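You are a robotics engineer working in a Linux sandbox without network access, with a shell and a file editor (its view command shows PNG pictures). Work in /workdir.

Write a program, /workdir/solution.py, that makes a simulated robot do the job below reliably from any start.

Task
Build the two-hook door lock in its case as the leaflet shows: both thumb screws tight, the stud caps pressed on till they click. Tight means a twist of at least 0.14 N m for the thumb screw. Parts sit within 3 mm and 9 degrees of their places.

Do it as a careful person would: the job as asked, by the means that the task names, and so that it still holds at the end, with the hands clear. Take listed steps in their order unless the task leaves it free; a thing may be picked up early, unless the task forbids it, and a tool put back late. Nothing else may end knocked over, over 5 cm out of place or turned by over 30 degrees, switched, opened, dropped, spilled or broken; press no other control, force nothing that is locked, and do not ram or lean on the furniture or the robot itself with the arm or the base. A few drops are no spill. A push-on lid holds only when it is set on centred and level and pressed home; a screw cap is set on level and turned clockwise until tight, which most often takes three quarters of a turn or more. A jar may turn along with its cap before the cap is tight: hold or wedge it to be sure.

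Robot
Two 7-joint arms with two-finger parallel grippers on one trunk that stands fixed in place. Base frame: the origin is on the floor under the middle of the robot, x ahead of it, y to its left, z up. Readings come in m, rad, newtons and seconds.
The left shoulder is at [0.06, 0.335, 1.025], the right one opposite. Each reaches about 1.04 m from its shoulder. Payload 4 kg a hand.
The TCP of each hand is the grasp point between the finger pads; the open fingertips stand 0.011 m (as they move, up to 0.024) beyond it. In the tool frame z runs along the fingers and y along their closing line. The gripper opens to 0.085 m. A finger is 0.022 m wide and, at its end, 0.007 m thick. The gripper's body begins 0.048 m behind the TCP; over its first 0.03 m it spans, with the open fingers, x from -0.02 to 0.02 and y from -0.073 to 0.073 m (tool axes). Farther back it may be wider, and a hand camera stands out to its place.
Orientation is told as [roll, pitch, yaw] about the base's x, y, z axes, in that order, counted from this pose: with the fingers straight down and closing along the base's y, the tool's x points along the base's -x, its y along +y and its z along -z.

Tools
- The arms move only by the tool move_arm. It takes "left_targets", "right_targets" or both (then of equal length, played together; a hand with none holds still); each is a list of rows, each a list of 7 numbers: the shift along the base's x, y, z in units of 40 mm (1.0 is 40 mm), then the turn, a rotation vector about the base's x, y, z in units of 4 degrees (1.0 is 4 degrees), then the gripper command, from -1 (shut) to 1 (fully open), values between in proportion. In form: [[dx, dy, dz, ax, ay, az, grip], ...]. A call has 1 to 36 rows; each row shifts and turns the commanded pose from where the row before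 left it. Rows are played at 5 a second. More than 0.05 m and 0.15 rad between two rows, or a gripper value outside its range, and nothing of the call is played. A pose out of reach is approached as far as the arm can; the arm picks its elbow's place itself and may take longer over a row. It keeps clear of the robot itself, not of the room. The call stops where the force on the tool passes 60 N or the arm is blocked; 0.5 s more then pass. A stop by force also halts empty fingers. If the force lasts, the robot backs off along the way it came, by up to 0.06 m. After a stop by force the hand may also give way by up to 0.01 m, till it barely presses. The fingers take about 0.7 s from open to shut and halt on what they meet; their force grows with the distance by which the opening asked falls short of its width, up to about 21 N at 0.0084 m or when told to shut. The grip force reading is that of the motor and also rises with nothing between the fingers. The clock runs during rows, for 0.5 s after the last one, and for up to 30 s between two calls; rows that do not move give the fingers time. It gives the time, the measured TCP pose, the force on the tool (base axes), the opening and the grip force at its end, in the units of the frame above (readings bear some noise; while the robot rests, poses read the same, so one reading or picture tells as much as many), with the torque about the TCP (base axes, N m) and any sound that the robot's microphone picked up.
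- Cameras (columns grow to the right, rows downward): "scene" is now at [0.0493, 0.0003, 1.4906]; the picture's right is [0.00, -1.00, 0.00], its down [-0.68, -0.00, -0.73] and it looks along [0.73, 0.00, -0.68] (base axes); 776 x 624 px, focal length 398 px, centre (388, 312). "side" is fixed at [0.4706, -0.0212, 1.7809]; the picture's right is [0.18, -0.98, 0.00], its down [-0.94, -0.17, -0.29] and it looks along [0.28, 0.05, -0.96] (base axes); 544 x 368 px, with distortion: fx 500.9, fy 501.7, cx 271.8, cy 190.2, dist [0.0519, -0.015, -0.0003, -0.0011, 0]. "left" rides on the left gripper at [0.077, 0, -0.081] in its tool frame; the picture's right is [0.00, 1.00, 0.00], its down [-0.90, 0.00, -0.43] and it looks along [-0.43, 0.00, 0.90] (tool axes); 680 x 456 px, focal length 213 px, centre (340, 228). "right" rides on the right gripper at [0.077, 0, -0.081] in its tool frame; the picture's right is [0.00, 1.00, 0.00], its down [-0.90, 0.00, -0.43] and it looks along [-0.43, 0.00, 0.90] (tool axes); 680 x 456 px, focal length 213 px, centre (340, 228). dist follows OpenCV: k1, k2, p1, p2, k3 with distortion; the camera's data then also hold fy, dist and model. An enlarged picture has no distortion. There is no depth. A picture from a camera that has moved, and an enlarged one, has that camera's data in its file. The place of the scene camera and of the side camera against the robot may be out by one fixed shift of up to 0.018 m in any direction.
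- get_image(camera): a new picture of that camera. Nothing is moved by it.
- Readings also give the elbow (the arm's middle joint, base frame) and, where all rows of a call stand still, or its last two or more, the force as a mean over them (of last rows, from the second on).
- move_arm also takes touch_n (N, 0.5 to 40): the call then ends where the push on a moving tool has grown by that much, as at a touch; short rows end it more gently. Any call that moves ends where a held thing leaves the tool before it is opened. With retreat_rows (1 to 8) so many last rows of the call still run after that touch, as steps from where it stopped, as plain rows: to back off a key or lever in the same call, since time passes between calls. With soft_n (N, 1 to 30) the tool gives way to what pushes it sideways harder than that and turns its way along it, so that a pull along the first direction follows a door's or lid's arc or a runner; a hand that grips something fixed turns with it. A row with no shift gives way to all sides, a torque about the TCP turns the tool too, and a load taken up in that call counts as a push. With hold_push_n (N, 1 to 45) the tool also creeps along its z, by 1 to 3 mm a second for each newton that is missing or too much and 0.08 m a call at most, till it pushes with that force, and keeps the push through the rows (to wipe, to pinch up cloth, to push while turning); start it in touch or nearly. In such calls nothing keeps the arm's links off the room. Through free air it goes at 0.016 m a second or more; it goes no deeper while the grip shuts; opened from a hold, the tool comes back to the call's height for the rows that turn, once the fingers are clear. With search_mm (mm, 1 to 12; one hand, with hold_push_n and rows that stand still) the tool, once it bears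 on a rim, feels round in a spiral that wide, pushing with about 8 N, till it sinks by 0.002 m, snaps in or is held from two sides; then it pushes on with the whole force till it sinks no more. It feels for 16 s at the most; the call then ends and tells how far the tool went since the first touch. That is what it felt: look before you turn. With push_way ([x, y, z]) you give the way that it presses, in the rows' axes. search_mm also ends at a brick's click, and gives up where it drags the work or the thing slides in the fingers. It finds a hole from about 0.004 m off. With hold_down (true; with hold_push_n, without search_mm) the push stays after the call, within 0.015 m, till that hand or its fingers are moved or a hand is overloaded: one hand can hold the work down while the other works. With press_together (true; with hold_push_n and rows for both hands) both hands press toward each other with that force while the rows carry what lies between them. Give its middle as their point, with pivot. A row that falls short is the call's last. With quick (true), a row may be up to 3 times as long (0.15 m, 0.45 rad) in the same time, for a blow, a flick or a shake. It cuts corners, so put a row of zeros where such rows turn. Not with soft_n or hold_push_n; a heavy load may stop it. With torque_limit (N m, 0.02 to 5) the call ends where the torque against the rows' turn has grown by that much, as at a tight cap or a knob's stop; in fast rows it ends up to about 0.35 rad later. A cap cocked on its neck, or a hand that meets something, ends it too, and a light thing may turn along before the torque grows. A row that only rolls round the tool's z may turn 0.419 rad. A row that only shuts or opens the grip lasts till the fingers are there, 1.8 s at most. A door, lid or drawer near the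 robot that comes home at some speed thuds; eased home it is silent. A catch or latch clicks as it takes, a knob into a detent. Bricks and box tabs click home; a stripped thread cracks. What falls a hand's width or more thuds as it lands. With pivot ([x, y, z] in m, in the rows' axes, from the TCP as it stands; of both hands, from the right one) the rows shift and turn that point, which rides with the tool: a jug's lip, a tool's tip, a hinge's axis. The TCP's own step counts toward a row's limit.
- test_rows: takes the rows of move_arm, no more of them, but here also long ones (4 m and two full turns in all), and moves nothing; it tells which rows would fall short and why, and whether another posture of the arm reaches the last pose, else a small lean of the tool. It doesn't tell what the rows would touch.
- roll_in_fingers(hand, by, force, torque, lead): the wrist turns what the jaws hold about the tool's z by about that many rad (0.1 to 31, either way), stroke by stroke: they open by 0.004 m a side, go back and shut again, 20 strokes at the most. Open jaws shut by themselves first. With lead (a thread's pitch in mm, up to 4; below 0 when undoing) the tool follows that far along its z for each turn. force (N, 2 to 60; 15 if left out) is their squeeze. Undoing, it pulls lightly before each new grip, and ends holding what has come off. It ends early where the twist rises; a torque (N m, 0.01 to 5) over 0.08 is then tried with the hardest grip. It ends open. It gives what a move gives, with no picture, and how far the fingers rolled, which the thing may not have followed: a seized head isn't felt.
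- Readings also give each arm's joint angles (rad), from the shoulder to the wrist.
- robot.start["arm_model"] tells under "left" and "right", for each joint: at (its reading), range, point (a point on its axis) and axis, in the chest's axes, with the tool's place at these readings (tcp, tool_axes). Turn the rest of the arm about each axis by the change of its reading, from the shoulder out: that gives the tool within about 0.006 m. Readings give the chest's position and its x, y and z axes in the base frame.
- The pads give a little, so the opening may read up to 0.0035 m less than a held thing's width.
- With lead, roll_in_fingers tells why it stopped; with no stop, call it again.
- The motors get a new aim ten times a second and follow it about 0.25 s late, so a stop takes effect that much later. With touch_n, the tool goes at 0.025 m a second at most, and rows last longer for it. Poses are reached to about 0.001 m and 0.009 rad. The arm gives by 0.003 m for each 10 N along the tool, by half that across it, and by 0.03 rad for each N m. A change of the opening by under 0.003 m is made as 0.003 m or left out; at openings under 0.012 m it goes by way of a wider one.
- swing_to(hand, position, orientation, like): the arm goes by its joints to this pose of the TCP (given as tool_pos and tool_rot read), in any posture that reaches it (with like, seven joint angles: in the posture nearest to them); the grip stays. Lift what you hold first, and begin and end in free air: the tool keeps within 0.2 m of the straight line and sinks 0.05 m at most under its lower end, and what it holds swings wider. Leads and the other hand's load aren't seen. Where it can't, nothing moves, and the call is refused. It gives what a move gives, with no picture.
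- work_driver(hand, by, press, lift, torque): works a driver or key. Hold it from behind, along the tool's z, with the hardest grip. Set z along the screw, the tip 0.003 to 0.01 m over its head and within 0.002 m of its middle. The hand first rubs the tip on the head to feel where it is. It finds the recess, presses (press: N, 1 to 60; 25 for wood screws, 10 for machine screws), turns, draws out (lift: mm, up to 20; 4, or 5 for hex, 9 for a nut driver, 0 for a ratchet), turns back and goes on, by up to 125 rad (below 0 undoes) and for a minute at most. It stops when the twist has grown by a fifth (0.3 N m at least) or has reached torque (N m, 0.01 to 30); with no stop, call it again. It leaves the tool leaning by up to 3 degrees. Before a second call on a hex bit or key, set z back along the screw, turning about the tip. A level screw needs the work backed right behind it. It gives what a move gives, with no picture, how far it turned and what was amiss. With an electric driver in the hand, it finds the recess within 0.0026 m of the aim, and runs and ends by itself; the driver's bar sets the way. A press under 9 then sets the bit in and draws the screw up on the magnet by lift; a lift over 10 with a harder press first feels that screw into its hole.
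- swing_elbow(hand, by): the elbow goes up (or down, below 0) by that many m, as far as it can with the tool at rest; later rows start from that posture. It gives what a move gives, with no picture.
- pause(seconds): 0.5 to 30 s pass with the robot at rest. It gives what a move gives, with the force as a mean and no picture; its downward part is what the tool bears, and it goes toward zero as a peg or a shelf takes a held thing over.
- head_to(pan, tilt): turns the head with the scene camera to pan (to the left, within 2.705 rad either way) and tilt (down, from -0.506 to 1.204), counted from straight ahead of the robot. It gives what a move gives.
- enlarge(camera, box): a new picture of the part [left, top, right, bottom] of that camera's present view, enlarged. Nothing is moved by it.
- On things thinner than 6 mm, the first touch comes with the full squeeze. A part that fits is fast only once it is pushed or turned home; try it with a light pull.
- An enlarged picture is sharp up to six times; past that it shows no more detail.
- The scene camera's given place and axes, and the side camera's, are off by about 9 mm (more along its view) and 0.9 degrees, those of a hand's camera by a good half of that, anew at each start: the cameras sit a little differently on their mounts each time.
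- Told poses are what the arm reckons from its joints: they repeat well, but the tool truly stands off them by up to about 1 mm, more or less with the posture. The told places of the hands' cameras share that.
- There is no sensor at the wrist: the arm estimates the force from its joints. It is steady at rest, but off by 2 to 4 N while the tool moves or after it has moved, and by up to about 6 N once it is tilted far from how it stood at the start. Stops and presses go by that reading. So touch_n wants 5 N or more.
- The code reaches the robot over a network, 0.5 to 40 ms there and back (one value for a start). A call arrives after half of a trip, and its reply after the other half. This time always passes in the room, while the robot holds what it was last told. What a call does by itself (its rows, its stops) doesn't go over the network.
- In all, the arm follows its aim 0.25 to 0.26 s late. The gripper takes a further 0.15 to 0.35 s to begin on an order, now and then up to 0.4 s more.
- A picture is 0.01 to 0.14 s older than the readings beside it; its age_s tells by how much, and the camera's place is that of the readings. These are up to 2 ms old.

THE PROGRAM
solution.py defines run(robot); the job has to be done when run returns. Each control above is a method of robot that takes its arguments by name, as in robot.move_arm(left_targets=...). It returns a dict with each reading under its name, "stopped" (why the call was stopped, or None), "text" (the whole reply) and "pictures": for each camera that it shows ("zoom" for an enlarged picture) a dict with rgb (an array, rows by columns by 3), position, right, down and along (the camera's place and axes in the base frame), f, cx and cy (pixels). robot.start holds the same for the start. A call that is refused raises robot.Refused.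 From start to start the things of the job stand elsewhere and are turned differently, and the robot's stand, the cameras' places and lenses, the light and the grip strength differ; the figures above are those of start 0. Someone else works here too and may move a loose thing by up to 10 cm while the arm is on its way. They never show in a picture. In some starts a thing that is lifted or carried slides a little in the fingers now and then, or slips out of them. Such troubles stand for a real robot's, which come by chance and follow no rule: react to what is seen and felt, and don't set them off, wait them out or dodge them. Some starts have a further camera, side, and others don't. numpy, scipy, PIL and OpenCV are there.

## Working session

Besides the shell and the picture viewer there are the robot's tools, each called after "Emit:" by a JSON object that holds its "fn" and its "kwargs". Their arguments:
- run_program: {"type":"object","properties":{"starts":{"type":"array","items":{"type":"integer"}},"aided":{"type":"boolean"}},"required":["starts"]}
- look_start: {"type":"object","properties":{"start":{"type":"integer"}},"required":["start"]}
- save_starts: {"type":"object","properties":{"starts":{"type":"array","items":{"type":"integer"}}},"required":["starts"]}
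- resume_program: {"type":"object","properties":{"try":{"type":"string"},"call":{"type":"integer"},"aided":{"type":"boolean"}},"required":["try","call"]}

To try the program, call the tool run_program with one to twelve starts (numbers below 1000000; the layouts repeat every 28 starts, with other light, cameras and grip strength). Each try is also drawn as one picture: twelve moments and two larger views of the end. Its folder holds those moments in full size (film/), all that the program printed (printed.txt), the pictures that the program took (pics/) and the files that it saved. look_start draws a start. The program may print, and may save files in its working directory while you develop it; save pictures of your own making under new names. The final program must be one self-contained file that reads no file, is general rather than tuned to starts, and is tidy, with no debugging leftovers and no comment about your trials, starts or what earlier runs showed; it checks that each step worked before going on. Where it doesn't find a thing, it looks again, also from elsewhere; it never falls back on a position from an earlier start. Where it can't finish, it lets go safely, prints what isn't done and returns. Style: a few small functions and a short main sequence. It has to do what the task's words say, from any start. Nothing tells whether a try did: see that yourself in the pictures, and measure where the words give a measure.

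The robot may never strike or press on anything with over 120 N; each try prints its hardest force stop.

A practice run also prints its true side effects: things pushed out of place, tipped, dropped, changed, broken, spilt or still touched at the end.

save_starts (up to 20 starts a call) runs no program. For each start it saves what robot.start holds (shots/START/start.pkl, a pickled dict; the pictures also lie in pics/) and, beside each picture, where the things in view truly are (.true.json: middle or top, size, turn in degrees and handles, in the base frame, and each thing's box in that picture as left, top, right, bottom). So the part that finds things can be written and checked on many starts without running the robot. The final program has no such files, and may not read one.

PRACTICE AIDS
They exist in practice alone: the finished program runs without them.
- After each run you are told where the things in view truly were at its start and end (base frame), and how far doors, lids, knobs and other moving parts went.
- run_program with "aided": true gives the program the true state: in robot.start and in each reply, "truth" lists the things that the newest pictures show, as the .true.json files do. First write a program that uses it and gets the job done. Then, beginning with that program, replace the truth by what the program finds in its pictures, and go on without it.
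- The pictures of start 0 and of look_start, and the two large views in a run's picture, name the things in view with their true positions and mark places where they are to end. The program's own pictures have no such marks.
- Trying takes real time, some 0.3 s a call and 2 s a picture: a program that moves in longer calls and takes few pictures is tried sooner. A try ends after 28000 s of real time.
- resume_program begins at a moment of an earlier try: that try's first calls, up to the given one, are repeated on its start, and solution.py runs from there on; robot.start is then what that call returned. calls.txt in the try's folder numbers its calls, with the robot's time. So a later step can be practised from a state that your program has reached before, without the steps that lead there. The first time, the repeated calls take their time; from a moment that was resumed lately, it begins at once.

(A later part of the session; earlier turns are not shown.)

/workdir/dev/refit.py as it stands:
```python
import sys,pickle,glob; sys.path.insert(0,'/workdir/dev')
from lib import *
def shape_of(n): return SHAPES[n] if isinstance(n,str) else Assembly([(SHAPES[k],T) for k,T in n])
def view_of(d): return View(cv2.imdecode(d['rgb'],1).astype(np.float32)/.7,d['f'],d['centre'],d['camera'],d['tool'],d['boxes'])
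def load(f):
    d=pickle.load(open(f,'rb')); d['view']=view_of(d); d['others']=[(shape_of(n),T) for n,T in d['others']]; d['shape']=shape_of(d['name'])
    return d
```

```bash
cd /workdir && cat src/37_search.py src/35_survey.py
```

```text
# ---------------------------------------------------------------- finding a part that has fallen onto others

SEARCH_RADIUS = 90.0
NORMALS = heading(np.arange(16) * 22.5).T


def relief(points, cell, half, floor):
    """The height of the topmost point in each cell of a square grid round the origin."""
    grid = np.full((2 * half + 3,) * 2, floor, np.float32)
    cells = np.clip(np.round(points[:, :2] / cell).astype(int) + half + 1, 0, 2 * half + 2)
    np.maximum.at(grid, tuple(cells.T), points[:, 2].astype(np.float32))
    return grid[1:-1, 1:-1]


def perches(kind, spot, points, cell):
    """Yields turns of a kind, each with the places near a spot where it could lie so on the table or on the points.

    At a place it lies at the tilt that lets its centroid sink lowest."""
    def heights(rot):
        depths = relief(body @ rot.T * (1, 1, -1), cell, span, -np.inf)
        under = np.isfinite(depths)
        return (grounds[under] + depths[under][:, None, None]).max(0) + 1

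    body = kind.shape.skin - kind.shape.centroid
    near, span = int(SEARCH_RADIUS / cell), int(norm(body, axis=1).max() / cell) + 1
    body -= 1.2 * unit(body)
    grounds = sliding_window_view(relief(points - (*spot, 0), cell, near + span, TABLE), (2 * near + 1,) * 2)
    places = (np.stack(np.indices(grounds.shape[2:]), -1) - near) * cell + spot
    for rest in kind.rests:
        pitch, roll, _ = np.minimum(15, np.degrees(18 / np.ptp(body @ rest[:3, :3].T, axis=0)))
        tilts = [turn((a * roll, b * pitch, 0)) @ rest[:3, :3] for a in range(-3, 4) for b in range(-3, 4)]
        for yaw in kind.yaws(rest, 6 if kind.shape.radius > 60 else 15):
            rots = turn((0, 0, yaw)) @ tilts
            levels = np.array([heights(rot) for rot in rots])
            for rot, level, stable in zip(rots, levels, levels < levels.min(0) + 0.7):
                if stable.any():
                    yield rot, np.c_[places[stable], level[stable]] - rot @ kind.shape.centroid


class Clues:
    """The edges in a view that could be a kind's, by their colour and since the known bodies don't account for them."""

    def __init__(self, view, kind, known, slack):
        self.view, self.shape, self.known = view, kind.shape, known
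        self.suits = tones(view.smooth)[kind.tone] * (1 - greenness(view.smooth))
        contours = [contour(*body, view, [other for other in known if other is not body], 2.0, 6000) for body in known]
        self.marks = np.concatenate([view.project(c.points) for c in contours]).round().astype(int).T[::-1]
        self.claims = np.concatenate([c.evidence() for c in contours])
        normals, scale = np.concatenate([c.normals for c in contours]), view.scale(view.cast(view.centre, TABLE))
        slopes = np.stack([cv2.Sobel(view.smooth, cv2.CV_32F, *way, scale=1 / 8) for way in ((1, 0), (0, 1))], -1)
        whole, maps = np.sum(slopes ** 2, (2, 3)), []
        for normal in NORMALS.astype(np.float32):
            slope = np.sum((slopes @ normal) ** 2, 2)
            crest = slope >= np.max([0.92 * whole] + [window(slope, 1.3 * s * normal, view.size) for s in BOTH], 0)
            taken = np.zeros(slope.shape, bool)
            taken[tuple(self.marks[:, np.abs(normals @ normal) > 0.85])] = True
            strength = slope / (slope + 16) * window(self.suits, -scale * normal, view.size) * crest
            strength[grown(taken, 3)] *= 0.2
            nearby = cv2.dilate(strength, np.ones((2 * int(slack * scale) + 1,) * 2, np.uint8))
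            maps.append(cv2.GaussianBlur(nearby, (0, 0), 0.7 * slack * scale))
        self.maps = np.array(maps)

    def rough(self, rot, places):
        """The evidence for the kind, so turned, at each of many places."""
        middle = places.mean(0)
        c = contour(self.shape, pose(middle, rot=rot), self.view, most=60)
        pixels = self.view.project(c.points + (places - middle)[:, None])
        u, v = np.clip(pixels, 0, self.view.size - 1).astype(int).T
        return c.spacing * c.weights @ (self.maps[np.argmax(c.normals @ NORMALS.T, 1)[:, None], v, u] - 0.25)

    def gain(self, T):
        """How much better the view is explained with the kind at T, where it hides some of the known edges."""
        mask, corner = self.view.silhouette(self.shape, T, margin=4)
        mask = window(grown(mask, 2).astype(np.uint8), -corner, self.view.size) > 0
        c = contour(self.shape, T, self.view, self.known)
        suited = np.sqrt(np.sum(self.suits[mask]) / max(1, mask.sum()))
        return c.evidence(suited).sum() - self.claims[mask[tuple(self.marks)]].sum()


def search(kind, spot, views, things, guesses):
    """The pose of a kind that lies in any way among the known things near a spot, or near one of the guesses; or None."""
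    def refined(T):
        turns = np.minimum(8, np.degrees(3 * cell / norm((shape.high - shape.low) * (1 - np.eye(3)), axis=1)))
        for wide in (1.0, 0.4):
            T = fit(shape, T, wide * freedom(T, [0.8 * cell] * 3, turns, T @ pose(shape.middle)), views, known).pose
        return T

    shape, cell, guesses, leads = kind.shape, 2 + kind.shape.radius / 40, list(guesses), []
    known = [thing.body for thing in things]
    clues = [Clues(view, kind, known, cell / 2) for view in views]
    for rot, places in perches(kind, spot, np.concatenate([thing.skin for thing in things]), cell):
        scores = sum(clue.rough(rot, places) for clue in clues)
        leads += [(scores[k], pose(places[k], rot=rot)) for k in np.argsort(scores)[-3:]]
    for _, T in sorted(leads, key=lambda lead: -lead[0]):
        if all(norm(apply(T - other, shape.corners), axis=1).max() > 3 * cell for other in guesses):
            guesses.append(T)
        if len(guesses) > 24:
            break
    poses = [refined(T) for T in guesses]
    gains = [sum(clue.gain(T) * marking(shape, T, clue.view) ** 0.3 for clue in clues) for T in poses]
    return poses[np.argmax(gains)] if max(gains) > 6 * shape.radius else None
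# ---------------------------------------------------------------- finding the things on the table

TABLE = 740.0
RACKED = ("bar", "cover")


def tones(rgb):
    """For each tone of part, how well each pixel's colour suits it."""
    red, green, blue = np.moveaxis(rgb, -1, 0)
    warm, ruddy = (red - blue) / (red + blue + 30) > 0.19, (red - green) / (red + green + 30) > 0.21
    glare, dark = rgb.min(-1) > 150, rgb.max(-1) < 110
    suits = {"brass": warm & ~ruddy | glare, "red": ruddy, "black": dark & ~warm, "grey": ~warm, "pale": ~warm & ~dark}
    return {tone: np.where(fits, 1, 0.4).astype(np.float32) for tone, fits in suits.items()}


def grown(mask, by):
    return cv2.dilate(mask.astype(np.uint8), cv2.getStructuringElement(cv2.MORPH_ELLIPSE, (2 * by + 1,) * 2)) > 0


def window(image, corner, size):
    """A part of an image, with zeros where it reaches beyond."""
    shift = np.float32([[1, 0, -corner[0]], [0, 1, -corner[1]]])
    return cv2.warpAffine(image, shift, (int(size[0]), int(size[1])), flags=cv2.INTER_NEAREST)


def stencil(mask, rim):
    """Weights that give the contrast between a mask and the rim round it."""
    ring = grown(mask, rim) & (mask == 0)
    return (0.5 * mask / max(1, mask.sum()) - 0.5 * ring / max(1, ring.sum())).astype(np.float32)


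class Scan:
    """A view of the table, split into its green, the stuff on it that is yet to be named, and the rest."""

    def __init__(self, view):
        self.view, self.tones = view, tones(view.smooth)
        self.scale = view.scale(view.cast(view.centre, TABLE))
        self.green = greenness(view.smooth) > 0.5
        hand = np.zeros(self.green.shape, np.uint8)
        for box in view.boxes:
            corners = view.project(apply(view.tool, list(itertools.product(*box.T))))
            cv2.fillConvexPoly(hand, cv2.convexHull(corners.astype(np.int32)), 1)
        wide = 2 * int(55 * self.scale) + 1
        rest = np.pad(~self.green, wide, constant_values=True).astype(np.uint8)
        beyond = cv2.morphologyEx(rest, cv2.MORPH_OPEN, np.ones((wide, wide), np.uint8))[wide:-wide, wide:-wide]
        self.stuff = ~self.green & ~grown(hand | beyond, 3)

    def shown(self, shape, T):
        """The share of a body that is in view."""
        return self.view.shows(apply(T, shape.skin[::len(shape.skin) // 40 + 1])).mean()

    def account_for(self, thing):
        mask, corner = self.view.silhouette(*thing.body, margin=8)
        self.stuff &= window(grown(mask, int(2 * self.scale)).astype(np.uint8), -corner, self.view.size) == 0

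    def blobs(self):
        """The patches of stuff as (area in square mm, box, centre), largest first."""
        solid = cv2.morphologyEx(self.stuff.astype(np.uint8), cv2.MORPH_OPEN, np.ones((3, 3), np.uint8))
        _, _, stats, centres = cv2.connectedComponentsWithStats(grown(solid, 2).astype(np.uint8))
        blobs = [(s[4] / self.view.scale(self.view.cast(c, TABLE)) ** 2, s[:4], c) for s, c in zip(stats[1:], centres[1:])]
        return sorted((b for b in blobs if b[0] > 110), key=lambda b: -b[0])

    def evidence(self, kind, corner, size):
        """In a window: 1 for stuff of the kind's colour, down to -1 for the table."""
        stuff, green = (window(mask.astype(np.uint8), corner, size) for mask in (self.stuff, self.green))
        return stuff * (2 * window(self.tones[kind.tone], corner, size) - 1) - green

    def contrast(self, kind, T):
        mask, corner = self.view.silhouette(kind.shape, T, margin=8)
        evidence, weights = self.evidence(kind, corner, mask.shape[::-1]), stencil(mask, int(2 * self.scale) + 1)
        return np.sum(evidence * weights) / (0.3 + 0.7 * np.abs(weights)[evidence != 0].sum())

    def match(self, kind, rest, box, centre):
        """The contrast and pose at which a kind, resting in one way, best covers a blob."""
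        shape, view = kind.shape, self.view
        middle = apply(rest, shape.middle)
        spot = view.cast(centre, TABLE + middle[2])
        radius = shape.radius * view.scale(spot)
        zoom = min(1.0, (14 + shape.radius / 6) / radius)
        pad = int(max(radius, 2 * radius - box[2:].max())) + 12
        corner = box[:2] - pad
        evidence = self.evidence(kind, corner, box[2:] + 2 * pad)
        evidence = cv2.resize(evidence, None, fx=zoom, fy=zoom, interpolation=cv2.INTER_AREA)
        best = (-1, None)
        for yaw in kind.yaws(rest, 5 if shape.radius > 60 else 15):
            T = pose(spot, yaw) @ pose(-middle) @ rest
            mask, at = view.silhouette(shape, T, margin=3, zoom=zoom)
            if np.all(np.less_equal(mask.shape, evidence.shape)):
                _, score, _, found = cv2.minMaxLoc(cv2.matchTemplate(evidence, stencil(mask, 2), cv2.TM_CCORR))
                if score > best[0]:
                    moved = view.cast(centre + corner + (found - at + 0.5) / zoom - 0.5, spot[2])
                    best = (score, pose(moved - spot) @ T)
        return best


def likeness(kind, guess, scans, others):
    """How well the scans that show it bear out a kind near a guessed pose, and the pose that the best of them gives."""
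    shape, results = kind.shape, []
    racked, middle = kind.name in RACKED, apply(guess, shape.middle)
    spread = freedom(guess, (2.5, 2.5, 3 * racked), (3 * racked, 3 * racked, 2.5 if shape.radius > 60 else 7), pose(middle))
    for scan in scans:
        shown = scan.shown(shape, guess)
        if shown > 0.5:
            found = fit(shape, guess, spread, [scan.view], others)
            results.append((shown ** 4, (found.support + scan.contrast(kind, found.pose)) / 2, found.pose))
    if not results:
        return Fit(guess, 0.0)
    weights, scores, poses = zip(*results)
    return Fit(poses[np.argmax(np.multiply(weights, scores))], np.average(scores, weights=weights))


def variants(kind, T, view):
    """The poses that look much like T in a view: turned end for end, and lower down for what may be off its rack."""
    middle = apply(T, kind.shape.middle)
    places = [view.cast(view.project(middle), middle[2] - drop) for drop in ((0, 8) if kind.name in RACKED else (0,))]
    return [pose(place, yaw) @ pose(-middle) @ T for place in places for yaw in (0, 180) if yaw in kind.yaws(T, 180)]


def name_blob(blob, scan, scans, options, others, crowd):
    """Fits of the (kind, rest) options that a blob may be, or be a part of where it is up to crowd times their size."""
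    area, box, centre = blob
    spot, matches, fits = scan.view.cast(centre, TABLE), [], {}
    for kind, rest in options:
        rest = pose((0, 0, 9 if kind.name in RACKED else 0)) @ rest
        size = grown(scan.view.silhouette(kind.shape, pose(spot) @ rest, 2)[0], 2).sum() / scan.view.scale(spot) ** 2
        low, high = (0.45 / crowd ** 2, 12) if kind.shape.radius > 60 else (0.45, 1.7 * crowd)
        if low < area / size < high:
            matches.append((*scan.match(kind, rest, box, centre), kind))
    least = max([0.3 if crowd == 1 else 0.2] + [score - 0.2 for score, _, _ in matches])
    for score, T, kind in matches:
        for guess in variants(kind, T, scan.view) if score > least else ():
            fits[kind] = best_fit([likeness(kind, guess, scans, others), fits.get(kind, Fit(guess, 0.0))])
    return fits


def find_things(scans, wanted, known):
    """The things that the scans show besides the known ones; wanted lists the kind of each that there should be.

    Where some are known already, the others may have had a fall."""
    sightings, things = [], list(known)

    def note(fits):
        kind = max(fits, key=lambda kind: fits[kind].support)
        sightings.append(fits)
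        things.append(Thing(kind, fits[kind].pose))
        account_for(things[-1])

    def account_for(thing, spindle=KINDS["spindle"]):
        if thing.kind.name == "stand" and spindle in wanted:
            found = best_fit(likeness(spindle, thing.pose @ pose((x, 0, 4)), scans, [thing.body]) for x in STAND_HOLES)
            if found.support > 0.4:
                note({spindle: found})
        for scan in scans:
            scan.account_for(thing)

    for thing in known:
        account_for(thing)
    for least, crowd in ((0.66, 1), (0.58, 1), (0.5, 4), (0.4, 4)):
        sure = [thing.kind for thing in things[len(known):]]
        options = [(kind, rest) for kind in dict.fromkeys(wanted) if sure.count(kind) < wanted.count(kind)
                   for rest in kind.rests[:None if known else 1]]
        for scan in scans:
            for blob in scan.blobs():
                x, y, width, height = blob[1]
                if scan.stuff[y:y + height, x:x + width].sum() > 0.4 * blob[0] * scan.scale ** 2:
                    fits = name_blob(blob, scan, scans, options, [t.body for t in things if t.kind.name in RACKED], crowd)
                    if fits and best_fit(fits.values()).support > least:
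                        note(fits)
    scores = np.array([[fits[kind].support if kind in fits else 0 for kind in wanted] for fits in sightings])
    pairs = zip(*linear_sum_assignment(scores.reshape(len(sightings), len(wanted)), maximize=True))
    return [Thing(wanted[k], sightings[i][wanted[k]].pose, fallen=bool(known)) for i, k in pairs if scores[i, k] > 0.35]


def still_there(thing, scans, things):
    """Whether the scans show a thing where it was, or can't tell."""
    others = [other.body for other in things if other is not thing and other.kind.name in RACKED + ("stand",)]
    found = likeness(thing.kind, thing.pose, scans, others)
    in_place = found.support > 0.55 and norm(apply(found.pose, thing.kind.shape.middle) - thing.middle) < 5
    return in_place or all(scan.shown(*thing.body) < 0.7 for scan in scans)


class Table:
    """A map of the table's top, and points on its backdrop: the leaflet that leans there and the wall beyond."""
    CELL, CORNER, SIZE = 4.0, np.array([380.0, -760.0]), (170, 380)

    def __init__(self, scans, things):
        cells = np.stack(np.indices(self.SIZE), -1).reshape(-1, 2) * self.CELL + self.CORNER
        points = np.c_[cells, np.full(len(cells), TABLE)]
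        top = self.covered([thing.skin for thing in things])
        for scan in scans:
            pixels = scan.view.project(points).reshape(*self.SIZE, 2).astype(np.float32)
            top |= cv2.remap(scan.green.astype(np.uint8), pixels, None, cv2.INTER_NEAREST) > 0
        patches = ndimage.label(ndimage.binary_opening(ndimage.binary_closing(top, iterations=2), iterations=3))[0]
        self.top = ndimage.binary_fill_holes(patches == np.bincount(patches[patches > 0]).argmax())
        columns = np.flatnonzero(self.top.any(0))[6:-6:2]
        edge = np.c_[self.SIZE[0] - self.top[::-1, columns].argmax(0), columns] * self.CELL + self.CORNER
        edge[edge[:, 0] > edge[:, 0].max() - 25, 0] += 30
        self.backdrop = np.concatenate([np.c_[edge + (0.2 * z + depth, 0), np.full(len(edge), TABLE + z)]
                                        for z in range(0, 300, 12) for depth in (0, 35, 70)])

    def half_width(self, sign):
        """How far out the table reaches on one side of the robot."""
        return np.max(sign * (np.flatnonzero(self.top.any(0)) * self.CELL + self.CORNER[1]))

    def cells(self, points):
        index = np.clip(np.round((points[..., :2] - self.CORNER) / self.CELL).astype(int), 0, np.array(self.SIZE) - 1)
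        return index[..., 0], index[..., 1]

    def covered(self, clouds):
        grid = np.zeros(self.SIZE, bool)
        for points in clouds:
            grid[self.cells(points)] = True
        return grid

    def room(self, clouds, points, edge=True):
        """How far each of the points is from the clouds of points and, unless told not, from the table's edge."""
        free = (self.top | (not edge)) & ~self.covered(clouds)
        return self.CELL * ndimage.distance_transform_edt(free)[self.cells(points)]
```

```bash
cd /workdir && cat src/70_job.py src/22_kinds.py
```

```text
# ---------------------------------------------------------------- the job

TRIES = 10
TIGHT_NM, LAST_TWIST_NM = 0.15, 0.25
# Where a part is aimed at each try, off its seat along the tool's x and y.
AIMS = ((0, 0), (0, 0), (1, 0), (-1, 0), (0, 1), (0, -1), (1, 1), (-1, -1), (1, -1), (-1, 1))


def get_ready(bench):
    """Brings the arms into their working posture and gauges their cameras."""
    for hand in bench.hands:
        hand.swing(hand.home[:3, 3], hand.wrist_turn(hand.home))
    for hand in bench.hands:
        bench.use(hand).gauge_camera()


def named(things, name):
    found = [thing for thing in things if thing.kind.name == name]
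    if not found:
        raise Trouble(f"the {name} was not found")
    return found


def set_up_case(bench):
    """Puts the case where both hands reach it well, after clearing that place."""
    case, = named(bench.things, "case")
    sites, costs = site_costs(bench.hands, bench.table, case, bench.things)
    bench.site = sites[costs.argmin()]
    for thing in bench.loose:
        if thing is not case and thing.kind.grips and in_the_way(thing, bench.site) < 10:
            bench.put_aside(thing)
    if not np.allclose(bench.site, case.pose):
        bench.shift(case, [bench.site], [0])
    bench.site, case.seat = case.pose, np.eye(4)


def place_of(bench, kind, seat):
    """Where a seat is now, going by the part that it mates with."""
    mate, = named(bench.lock, MATES.get(kind.name, "case"))
    place = pose(mate.pose[:3, 3], bearing(mate.pose[:, 0])) @ inv(mate.seat) @ seat
    return raised(place, TABLE + seat[2, 3] - place[2, 3])


def fetch(bench, kind, goals):
    """Takes up a part for one of the goals, first standing it up or moving it where that makes for a better way."""
    def direct_cost(thing):
        plan = thing.upright and best_plan(bench.hands, thing, goals, [0] * len(goals), bench.obstacles(thing))
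        return plan.cost if plan else np.inf

    thing = min(named(bench.loose, kind.name), key=direct_cost)
    for _ in range(4):
        direct = direct_cost(thing)
        if direct < 12:
            break
        spots, extra = bench.stopovers(thing, goals[0])
        detour = best_plan(bench.hands, thing, spots, extra, bench.obstacles(thing))
        if detour and detour.cost + DETOUR / 2 < direct:
            bench.shift(thing, spots, extra)
        elif direct == np.inf:
            bench.make_room(thing)
        else:
            break
    return thing, bench.pick(thing, goals, [0] * len(goals))


def press_home(hand, goal, short):
    """Presses on a held part that has met something, and tells whether it is at most short of its seat."""
    if hand.tool[2, 3] > goal[2, 3] + 0.7:
        hand.press(12)
    return hand.tool[2, 3] < goal[2, 3] + short


def click_on(hand, place):
    """Presses the cap at a place with the shut fingertips, and tells whether it has clicked and not popped off since."""
    def clicked():
        return hand.heard.rfind("snap") > hand.heard.rfind("pop")

    over, opening = hand.tool, hand.asked
    touch = pose(apply(place, SHAPES["cap"].high * Z), rot=over[:3, :3]) @ pose((0, 0, -fingertip(0)))
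    hand.open_to(0)
    hand.move(raised(touch, 12), stride=12)
    hand.feel(16)
    for force in (32, 42):
        if not clicked():
            hand.press(force)
    hand.move(raised(touch, 20), over, stride=12)
    hand.open_to(opening)
    return clicked()


def insert(bench, hand, seat):
    """Lowers a held part into its seat and lets go of it."""
    load, kind, hand.heard = hand.load, hand.load.thing.kind, ""
    for k, aim in enumerate(AIMS):
        bench.travel(hand, raised(place_of(bench, kind, seat), kind.entry + 25) @ inv(load.held))
        locate_in_hand(hand, 0.02 if k == 1 else 0.08)
        bench.locate_lock(hand, seat, [(kind.shape, hand.tool @ load.held)])
        goal = place_of(bench, kind, seat) @ inv(load.held) @ pose((*aim, 0))
        hand.move(raised(goal, kind.entry + 4), stride=12)
        hand.trim(raised(goal, kind.entry + 4), (0.3, 0.3, 2, 0.4, 0.4, 0.2 if kind.shape.radius > 60 else 0.6))
        hand.feel(kind.entry + 8)
        if press_home(hand, goal, min(4 + k, 6)):
            return hand.let_go()
        hand.move(raised(hand.tool, kind.entry + 12), stride=12)
    raise Trouble(f"the {kind.name} does not go in")


def inspect(bench, hand, thing, seat, depth=1.0):
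    """Looks at a part in the lock, and gives its fit as it is and its pose if it is level and at its seat's height."""
    thing.pose = place_of(bench, thing.kind, seat)
    bench.locate_lock(hand, seat, [thing.body] * (thing.seat is None))
    thing.pose = place_of(bench, thing.kind, seat)
    view, others = hand.look(thing.corners), bench.neighbours(thing)
    free = fit(*thing.body, freedom(thing.pose, (1, 1, depth), (1, 1, 2)), [view], others)
    return free, fit(*thing.body, freedom(thing.pose, (1, 1, 0), (0, 0, 2)), [view], others).pose


def fit_part(bench, name, *seat):
    """Puts a part into its seat and sees that it sits there."""
    kind = KINDS[name]
    seats = [pose(seat, yaw) for yaw in range(0, 360, kind.period)]
    thing, plan = fetch(bench, kind, [place_of(bench, kind, seat) for seat in seats])
    hand, seat = plan.hand, seats[plan.goal]
    for again, least in ((False, 0.4), (True, 0.2), (True, 0.2)):
        if again:
            bench.approach(thing, plan, 10)
            bench.grip(thing, plan)
        insert(bench, hand, seat)
        home = name != "cap" or click_on(hand, place_of(bench, kind, seat))
        bench.things.append(thing)
        found, level = inspect(bench, hand, thing, seat)
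        miss = offset(found.pose, thing.pose)
        if home and found.support > least and norm(miss[:2]) < 2.5 and abs(miss[2]) < 2.2 and norm(miss[3:]) < 6:
            thing.pose, thing.seat = level, seat
            return
        if found.support > 0.4:
            thing.pose = found.pose
    raise Trouble(f"the {name} does not sit right")


def turn_till_tight(hand, travel):
    """Rolls a gripped screw in till it is tight, gives it a last hard twist, and tells whether it then stays tight.

    Between the rolls the open fingers follow the head down, by its travel at most."""
    def resists(by, torque):
        reply = hand.call("roll_in_fingers", hand=hand.side, by=by, torque=torque, lead=1.0)
        return "torque asked for" in (reply["stopped"] or "")

    start = hand.tool[2, 3]
    for rolls in range(1, 7):
        if resists(31, TIGHT_NM):
            resists(1, LAST_TWIST_NM)
            if resists(1, TIGHT_NM):
                return True
        hand.trim(raised(hand.tool, start - min(2 * rolls, travel) - hand.tool[2, 3]), (2, 2, 0.6, 2, 2, 2))
    return False


def tighten(bench, screw):
    """Grips a screw's head from straight above, turns it tight and sees that it has gone home."""
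    head = screw.kind.grips[0]
    grasps = np.array([tool_pose(0, 0, head.heights[0] + 4 + fingertip(head.width), yaw) for yaw in range(0, 360, ROUND)])
    costs = np.array([hand.strain(screw.pose @ grasps) for hand in bench.hands])
    k, g = np.unravel_index(costs.argmin(), costs.shape)
    hand, grasp = bench.use(bench.hands[k]), grasps[g]
    hand.asked = head.width + APPROACH
    bench.travel(hand, raised(screw.pose @ grasp, 45))
    bench.locate_lock(hand, screw.seat)
    goal = screw.pose @ grasp
    hand.move(raised(goal, 10), stride=12)
    if not bench.reach_down(hand, goal):
        raise Trouble("the fingers met something over the screw")
    hand.open_to(0)
    hand.press(6)
    hand.asked = head.width + APPROACH
    tight = turn_till_tight(hand, screw.pose[2, 3] - TABLE - TIGHT_SCREW_HEIGHT)
    hand.let_go()
    screw.seat = raised(screw.seat, TIGHT_SCREW_HEIGHT - screw.seat[2, 3])
    found, _ = inspect(bench, hand, screw, screw.seat, depth=2.0)
    short = found.pose[2, 3] - screw.pose[2, 3]
    if not tight or short > 2:
        screw.pose = raised(screw.pose, max(0, short))
        raise Trouble("the screw is not tight")


def tighten_screws(bench):
    for screw in named(bench.lock, "screw")[::-1]:
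        tighten(bench, screw)


def withdraw(bench):
    bench.free_hands()
    bench.use(None)


def persist(bench, step, *arguments):
    """Does a step, with a new look at the table after each failure, and tells whether it got done.

    At every fourth try it no longer trusts what it took the loose things for."""
    for attempt in range(TRIES):
        try:
            if attempt and bench.table:
                bench.free_hands()
                bench.survey(afresh=attempt % 4 == 0)
                bench.unstack()
            step(bench, *arguments)
            return True
        except Trouble as trouble:
            print(f"Trouble: {trouble}.")
    return False


def run(robot):
    bench = Bench(robot)
    steps = [("ready the hands", get_ready), ("find the parts", Bench.survey), ("set the case ready", set_up_case),
             *((f"fit the {part[0]}", fit_part, *part) for part in INSIDE), ("tighten the screws", tighten_screws),
             *((f"fit the {part[0]}", fit_part, *part) for part in OUTSIDE)]
    while steps and persist(bench, *steps[0][1:]):
        steps.pop(0)
    persist(bench, withdraw)
    print("Not done: " + ", ".join(step[0] for step in steps) + "." if steps else "The lock is built.")
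# ---------------------------------------------------------------- the kinds of parts, and the leaflet's steps

@dataclass(frozen=True)
class Grip:
    """Two opposite faces of a part: their distance, the bearing of the line between them (None for a round part),
    and their extent along the pads and in height. The pads' middle may be set off by shift to either side.
    All of that is told for the part as it stands, but for a roll about its y."""
    width: float
    across: float
    span: tuple
    heights: tuple
    shift: float = 6.0
    centre: tuple = (0, 0)
    cost: float = 0.0
    roll: float = 0.0


@dataclass(eq=False)
class Kind:
    """How many there are, their colour, the least turn that leaves one the same, how high over its seat one enters,
    its grips, its directions that may point down after a fall, and how far over its seat the fingers may have to stop."""
    name: str
    count: int
    tone: str
    period: int
    entry: float = 0.0
    grips: tuple = ()
    falls: tuple = ()
    drop: float = 0.0

    @cached_property
    def shape(self):
        return SHAPES[self.name]

    def grounded(self, rot):
        """Its pose, so turned, on the plane z = 0."""
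        return pose((0, 0, -(self.shape.edges[:, 0] @ rot[2]).min()), rot=rot)

    @cached_property
    def rests(self):
        """The poses in which it can lie, the upright one first."""
        return [self.grounded(righting(-unit(np.array(down, float)))) for down in (-Z, *self.falls)]

    def leans(self, rest):
        """The poses in which it may be let go to come down into a rest: tipped towards each rest that is less upright."""
        leans = [rest]
        for up in (rest[:3, :3] @ other[2, :3] for other in self.rests if other[2, 2] < rest[2, 2] - 0.01):
            tipped = [self.grounded(turn(by * unit(np.cross(up, Z))) @ rest[:3, :3]) for by in range(90)]
            rise = np.diff([apply(T, self.shape.centroid)[2] for T in tipped])
            balance = 5 + np.argmax(rise[5:] < 0)
            leans += [tipped[balance - 17]] if balance > 22 else []
        return leans

    def settled(self, T):
        """Where it comes to lie when it is let go at T, on the table."""
        up = max((T[:3, :3] @ rest[2, :3] for rest in self.rests), key=lambda up: up[2])
        pivot = min(apply(T, self.shape.edges[:, 0]), key=lambda point: point[2])
        return pose(pivot, rot=righting(up)) @ pose(-pivot) @ T

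    def yaws(self, rest, step):
        """The yaws that give it different looks in a rest."""
        return np.arange(0, self.period if abs(rest[2, 2]) > 0.999 else 360, step)


ROUND = 30
CRANK_PIN = Grip(5, None, (-1, 1), (9, 15), 7, (0, 17), 7)
KINDS = {kind.name: kind for kind in (
    Kind("case", 1, "grey", 360, 0, (Grip(62, 90, (-19, 19), (0, 3)),)),
    Kind("plunger", 1, "brass", 360, 3,
         (Grip(12, 0, (-17, 17), (0, 11), 7, (0, 2)), Grip(42, 90, (-2, 2), (0, 11), cost=2)), (X,)),
    Kind("detent", 1, "red", 180, 3, (Grip(16, 0, (-9, 9), (0, 13)), Grip(18, 90, (-8, 8), (0, 13))), (X, Y, Z)),
    Kind("guide", 2, "pale", 180, 18, (Grip(18, 0, (-4, 4), (0, 15), 9), Grip(8, 90, (-9, 9), (0, 15))), (X, Y)),
    Kind("hub", 1, "brass", 360, 6,
         (Grip(23.8, 0, (-2, 2), (0, 9)), Grip(34.8, 90, (-1, 1), (0, 9), 5, (0, 5.6), 1), CRANK_PIN),
         ((0, -0.28, 0.96),), 1.5),
    Kind("hook", 2, "grey", 360, 16.5,
         (Grip(22, 0, (-2, 2), (0, 9)), Grip(70, 93, (-2, 2), (0, 9), 5, (2, -12), 4), CRANK_PIN),
         ((0, -0.13, 0.99),), 2.5),
    Kind("bar", 1, "brass", 180, 8, (Grip(13, 90, (-40, 40), (0, 6), 8),)),
    Kind("faceplate", 1, "grey", 360, 26,
         (Grip(4, 90, (-22, 22), (0, 18), 7, (0, -18)), *(Grip(20, 0, (-10, 10), (0, 12), 8, (92 * s, -2), 15) for s in BOTH)),
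         (-Y,)),
    Kind("cover", 1, "grey", 360, 8,
         (Grip(58, 90, (-40, 40), (0, 3), 8), *(Grip(6, None, (-1, 1), (3, 25), 0, (62 * s, 16), 8) for s in BOTH)),
         drop=2.0),
    Kind("screw", 2, "brass", ROUND, 8, (Grip(19.8, None, (-1, 1), (12, 21)),), (X, Z, (0.84, 0, -0.54))),
    Kind("backplate", 1, "pale", 360, 25, (Grip(48, 90, (-40, 40), (0, 9), 12),)),
    Kind("spindle", 1, "black", 90, 30, (Grip(8, 0, (-4, 4), (22, 41), 8), Grip(8, 90, (-4, 4), (22, 41), 8)), (X,)),
    Kind("lever", 1, "black", 360, 13, (Grip(19, 90, (-1, 1), (0, 15)), Grip(40.5, 0, (-1, 1), (0, 15), 5, (10.75, 0), 2)),
         ((0.16, -0.99, 0), (0.16, 0.99, 0), Z)),
    Kind("cylinder", 1, "brass", 180, 9, (Grip(17, None, (-1, 1), (2, 21)),), (X, Z)),
    Kind("handle", 1, "pale", 180, 16,
         (Grip(14, 90, (-29, 29), (30, 41), 10), *(Grip(12.3, 0, (-6, 6), (9, 25), 12, (40.5 * s, 0), 9) for s in BOTH)),
         ((0, 1, 0.06),)),
    Kind("cap", 2, "black", ROUND, 8, (Grip(14, None, (-1, 1), (0, 10)),), (X, Z)),
    Kind("rack", 1, "brass", 180), Kind("stand", 1, "brass", 180))}

# The parts in the leaflet's order, before and after the screws are tightened, each with its seat in the case's frame.
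INSIDE = [("plunger", -29, -20, 3), ("detent", 29, -10.5, 3), ("guide", -32, 24, 3), ("guide", 32, 24, 3),
          ("hub", 0, -5, 3), ("hook", -58, -5, 3), ("hook", 58, -5, 3), ("bar", 0, 12, 12), ("faceplate", 0, -11, 3),
          ("cover", 0, 2, 21), ("screw", -96, 17, 16.2), ("screw", 96, 17, 16.2)]
OUTSIDE = [("backplate", 0, 5, 24), ("spindle", 0, -5, 3), ("lever", 0, -5, 33), ("cylinder", -32, -3, 24),
           ("handle", 0, 18, 33), ("cap", -62, 18, 41), ("cap", 62, 18, 41)]
LEAFLET = INSIDE + OUTSIDE
TIGHT_SCREW_HEIGHT = 12.0
# What a part goes onto or into, where that is not the case.
MATES = {"screw": "cover", "backplate": "cover", "spindle": "hub", "lever": "spindle", "cylinder": "backplate",
         "handle": "cover", "cap": "cover"}


@dataclass(eq=False)
class Thing:
    """A part where it is in the base frame, its seat once it is in the lock, whether it may have had a fall,
    and whether that has left it on top of others."""
    kind: Kind
    pose: np.ndarray
    seat: np.ndarray = None
    fallen: bool = False
    perched: bool = False

    @property
    def body(self):
        return self.kind.shape, self.pose

    @property
    def middle(self):
        return apply(self.pose, self.kind.shape.middle)

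    @property
    def corners(self):
        return apply(self.pose, self.kind.shape.corners)

    @property
    def skin(self):
        return apply(self.pose, self.kind.shape.skin)

    @property
    def upright(self):
        return self.pose[2, 2] > 0.98
```

```bash
cd /workdir && cat dev/harness.py dev/exp5.py dev/t_se0.py
```

```text
import pickle as _pk, json as _js, glob as _gl, os as _os, time as _tm, sys, traceback
np.set_printoptions(suppress=True,linewidth=200,precision=2)
_N=[0]
def start_no(): return int(_os.getcwd().split('start')[-1].split('_')[0])
def overlay(v,items,tag,others=()):
    im=v.rgb[:,:,::-1].clip(0,255).astype(np.uint8).copy()
    for shape,T in items:
        c=contour(shape,T,v,others,spacing=5,most=900)
        for u,o in zip(v.project(c.points),c.outline): cv2.circle(im,tuple(np.round(u*16).astype(int)),12,(255,0,255) if o else (255,200,0),-1,cv2.LINE_AA,4)
    cv2.putText(im,tag,(4,16),0,.55,(0,0,255),2); cv2.imwrite(f'o{_N[0]:03d}.jpg',im)
def sp(T): return f"{T[:3,3].round(1)} {turn_vector(T).round(1)}"
_LOG=open('log.txt','w'); _T=[0]; _CALLS=[0]; _B=[None]; _R=[None]
def log(*a): _flush(); print(f'{_T[0]:.0f}s c{_CALLS[0]} o{_N[0]}',*a,file=_LOG,flush=True)
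class _Robot:
    def __init__(s,r): s._r=r; s.start=r.start; s.Refused=r.Refused
    def __getattr__(s,n):
        f=getattr(s._r,n)
        def g(**a):
            _flush(); _CALLS[0]+=1
            r=f(**a)
            if 'time_s' in r:
                _T[0]=r['time_s']; _R[0]=r
                if _B[0] and hasattr(_B[0],'hands') and -1e3*r['right_elbow'][1]>_B[0].hands[1].bound+10: log('  ELBOW',r['right_elbow'],_B[0].hands[1].bound)
            if n not in('enlarge','get_image'):
                extra=[l for l in r['text'].splitlines() if not l.startswith(('left_','right_','time_s','chest','head')) and 'joints allow' not in l and not l.startswith(('hardest press','stops so far')) and n!='swing_elbow' and 'changed by as much as was asked' not in l and not('touch_n' in a and 'touch' in l)]
                if extra: log('  text:',n,' | '.join(extra)[:300])
            return r
        return g
def _name(shape): return [(_name(s),T) for s,T in shape.bodies] if isinstance(shape,Assembly) else [k for k,s in SHAPES.items() if s is shape][0]
def _dumpview(v): return dict(rgb=cv2.imencode('.jpg',(v.rgb*.7).clip(0,255).astype(np.uint8),[1,95])[1],f=v.f,centre=v.centre,camera=v.camera,tool=v.tool,boxes=v.boxes)
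_fit=fit; _PEND=[]
def _flush():
    if not _PEND: return
    P=_PEND[:]; _PEND.clear(); who,shape,guess,spread,v,others,f=max(P,key=lambda p:p[-1].support if len(P)<14 else p[-1].evidence); _N[0]+=1
    name=_name(shape); short=name if isinstance(name,str) else 'lock'
    overlay(v,[(shape,f.pose)],f'{_N[0]} {who} {short} {f.support:.2f}',others)
    _pk.dump(dict(name=name,who=who,guess=guess,spread=spread,found=f.pose,others=[(_name(o),T) for o,T in others],**_dumpview(v)),open(f'f{_N[0]:03d}.pkl','wb'))
    show=P if len(P)<4 else [P[0],(who,shape,P[0][2],spread,v,others,f)]
    fr=v.tool[:3,:3].T if who=='locate_in_hand' else np.eye(3)
    log('   fit',who,short,' | '.join(f'{p[-1].support:.2f} {(offset(p[-1].pose,p[2]).reshape(2,3)@fr.T).ravel().round(1)}' for p in show))
def fit(shape,guess,spread,views,others=()):
    f=_fit(shape,guess,spread,views,others); fr=sys._getframe(1)
    while fr.f_code.co_name.startswith('<') or fr.f_code.co_name in('near','best_fit'): fr=fr.f_back
    if shape is OPEN_FINGERS:
        if len(views)==3: log('   gauge',f'{f.support:.2f}')
    elif views[0].size[0]==680: _PEND.append((fr.f_code.co_name,shape,guess,spread,views[0],others,f))
    return f
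def _wrap(owner,name,before=None,after=None):
    g=globals(); old=getattr(owner,name) if owner else g[name]
    def new(*a,**k):
        if before: before(*a,**k)
        r=old(*a,**k)
        if after: after(r,*a,**k)
        return r
    setattr(owner,name,new) if owner else g.__setitem__(name,new)
_GOAL=[None]
def _rel(h):
    o=offset(h.tool,_GOAL[0]).reshape(2,3); return (o@(_B[0].site[:3,:3] if _B[0].site is not None else np.eye(3))).ravel().round(1)
_wrap(Bench,'pick',lambda b,t,*a:log('PICK',t.kind.name,sp(t.pose)),lambda p,b,t,goals,e:log('  picked',p.hand.side,p.hold.grip.width,f'open {p.hand.opening:.1f} cost {p.cost:.1f} stance',p.hand.stance(p.hand.tool).round(),'goal',sp(goals[p.goal])))
_wrap(Bench,'reach_down',lambda b,h,g:setattr(h,'lv0',h.level),lambda r,b,h,g:log('   reach',r,f'level {h.lv0:.1f}->{h.level:.1f} gap {tip_height(g,h.opening):.1f} off',offset(h.tool,g).round(1)))
_wrap(Bench,'set_down',lambda b,h,s:log('  SETDOWN',h.load.thing.kind.name,sp(s)))
_wrap(None,'press_home',lambda h,g,s:(_GOAL.__setitem__(0,g),log('   touch',h.load.thing.kind.name,_rel(h),f'level {h.level:.1f}')),lambda r,h,g,s:log('   pressed',r,_rel(h),_R[0][h.side+'_force']))
_wrap(None,'inspect',None,lambda r,b,h,t,s,**k:log('  VERIFY',t.kind.name,f'{r[0].support:.2f}',offset(inv(b.site)@r[0].pose,s).round(1),'level',offset(inv(b.site)@r[1],s)[[0,1,5]].round(1)))
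def _rolled(r,h,control,**a):
    if control=='roll_in_fingers': log('   rolled',a['by'],a['torque'],h.tool[:3,3].round(1),r[h.side+'_moment'],r.get('truth') and 'T')
_wrap(Hand,'call',None,_rolled)
_SV=[0]
_wrap(Hand,'call',lambda h,c,**a:c=='swing_elbow' and log('   tuck',h.side,h.elbow.round()))
def _scanned(scans,b):
    _SV[0]+=1; _pk.dump(dict(views=[_dumpview(s.view) for s in scans],state=_state(b,0)),open(f's{_CALLS[0]:04d}.pkl','wb'))
_wrap(Bench,'scan_table',None,_scanned)
_wrap(None,'find_things',None,lambda r,s,w,k:log('SURVEY wanted',len(w) if len(w)>6 else [x.name for x in w],'found',len(r) if len(r)>6 else [(t.kind.name,sp(t.pose)) for t in r]))
_search=search
def search(kind,spot,views,things,guesses):
    t=_tm.process_time(); T=_search(kind,spot,views,things,guesses); _flush(); _N[0]+=1
    _pk.dump(dict(kind=kind.name,spot=spot,views=[_dumpview(v) for v in views],state=_state(_B[0],0),guesses=list(guesses),found=T),open(f'q{_N[0]:03d}.pkl','wb'))
    log('SEARCH',kind.name,spot.round(),'found',T is not None and (apply(T,kind.shape.middle).round(1),T[2,:3].round(2),round(bearing(T[:,0]))),f'{_tm.process_time()-t:.0f}s')
    return T
def _state(b,step):
    return dict(start=start_no(),time=_T[0],calls=_CALLS[0],step=step,hands=[{k:v for k,v in h.__dict__.items() if k not in('robot','load')} for h in b.hands],
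        things=[dict(t.__dict__,kind=t.kind.name) for t in b.things],table=b.table.__dict__ if b.table else None,
        rest={k:v for k,v in b.__dict__.items() if k not in('hands','things','table','handled')})
def _restore(b,d):
    for h,x in zip(b.hands,d['hands']): h.__dict__.update(x)
    b.things=[Thing(**dict(t,kind=KINDS[t['kind']])) for t in d['things']]
    if d['table']: b.table=Table.__new__(Table); b.table.__dict__.update(d['table'])
    b.__dict__.update(d['rest']); _CALLS[0]=d['calls']; _T[0]=d['time']; _STEP[1]=d['step']
_STEP=[0,0]; _init=Bench.__init__
def _init2(self,robot):
    t=robot.start['time_s']; _B[0]=self
    if 'left_tool_pos' not in robot.start or 'chest position' not in robot.start: robot.start.update(robot.pause(seconds=.5))
    _init(self,robot)
    if t==0: return
    for f in sorted(_gl.glob(f'/workdir/runs/*_start{start_no()}*/ck_*.pkl'))[::-1]:
        d=_pk.load(open(f,'rb'))
        if 'step' in d and abs(d['time']-t)<.6 and np.allclose([h['tool'][:2,3] for h in d['hands']],[1000*np.array(robot.start[s+'_tool_pos'][:2]) for s in('left','right')],atol=.5): _restore(self,d); log('resumed',f); return
    raise SystemExit('no checkpoint at %s'%t)
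Bench.__init__=_init2
_persist=persist; _STOP=[999]
def persist(bench,step,*a):
    _STEP[0]+=1
    if _STEP[0]<_STEP[1]: return True
    if _STEP[0]>_STOP[0] and step is not withdraw: return False
    _pk.dump(_state(bench,_STEP[0]),open(f'ck_{_CALLS[0]:04d}.pkl','wb')); log('STEP',_STEP[0],step.__name__,*a[:1])
    return _persist(bench,step,*a)
_Trouble=Trouble.__init__
def _tr(self,*a): _Trouble(self,*a); log('TROUBLE',*a)
Trouble.__init__=_tr
_run=run
def run(robot):
    t=_tm.time()
    try: _run(_Robot(robot))
    except Exception: log(traceback.format_exc()); print('EXC',traceback.format_exc()[-300:])
    log('END real',round(_tm.time()-t),'cpu',round(_tm.process_time()))
_L={n:[p for p in LEAFLET if p[0]==n] for n in KINDS}
def _p(s): return [(_L[w.strip('*2')][int('2' in w)],w.endswith('*')) for w in s.split()]
_PLANS={1:_p('plunger* detent* guide* guide2* hub* hook* bar*'),
        6:_p('plunger hub hook hook2* bar* faceplate* cover* screw*'),
        8:_p('cover* screw* screw2* backplate* cylinder* handle* cap* cap2*'),
        3:_p('hub* cover backplate spindle* lever* cylinder* handle cap*')}
_rng=np.random.default_rng(start_no()); _ARM=[False]
def _truth(h,name,tag):
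    key={'handle':'pull handle','cap':'stud cap'}.get(name,name)
    T=h.robot.get_image(camera=h.side).get('truth') or []; T=T.get('things',T) if isinstance(T,dict) else T
    log('TRUTH',tag,[(np.round(np.array(t['centre'])*1e3,1).tolist(),t['yaw'],t['tilt']) for t in T if key in t['name'] and 'centre' in t])
_insert=insert
def insert(b,hand,seat):
    if not _ARM[0]: return _insert(b,hand,seat)
    _ARM[0]=False; load=hand.load; kind=load.thing.kind
    to=b.site@pose((_rng.uniform(-60,60),_rng.uniform(-12,12),58)); T=pose(to[:3,3],rot=turn((0,0,_rng.uniform(-25,25)))@(b.site@seat)[:3,:3])
    T=pose((*(to[:2,3]-apply(T,kind.shape.centroid)[:2]),0))@T; way=-np.sign((to[:3,3]-b.site[:3,3])@b.site[:3,0])*b.site[:3,0]
    b.travel(hand,T@inv(load.held)); hand.load=None; hand.asked=min(85,hand.opening+22)
    hand.play([np.r_[way*10,0,0,0]]*4+[np.r_[0,0,20,0,0,0]]*2); load.thing.pose=hand.tool@load.held; _truth(hand,kind.name,'dropped')
    raise Trouble('staged drop')
_wrap(Bench,'search_near',None,lambda r,b,kind,spot,*a:_truth(b.hands[int(spot[1]<0)],kind.name,'searched'))
def run(robot):
    global TRIES; TRIES=4; t=_tm.time()
    r=_Robot(robot); b=Bench(r)
    try:
        persist(b,get_ready); persist(b,Bench.survey); persist(b,set_up_case)
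        for part,drop in _PLANS[start_no()%28]:
            _ARM[0]=drop
            if _T[0]<1350:
                ok=persist(b,fit_part,*part); log('RESULT',part[0],ok)
                if not ok: b.free_hands(); KINDS[part[0]].count=sum(t.kind.name==part[0] for t in b.things)
    except Exception: log(traceback.format_exc())
    log('END real',round(_tm.time()-t),'cpu',round(_tm.process_time()))
import sys; sys.path.insert(0,'/workdir/dev')
from refit import *
d=pickle.load(open('runs/023_start20/s0422.pkl','rb')); views=[view_of(v) for v in d['views']][:3]
things=[Thing(**dict(t,kind=KINDS[t['kind']])) for t in d['state']['things']]
import cProfile,pstats
p=cProfile.Profile(); r=p.runcall(search,KINDS['guide'],np.array([530,90.]),views,things,[]); pstats.Stats(p).sort_stats('cumtime').print_stats(14)
print(r)
```

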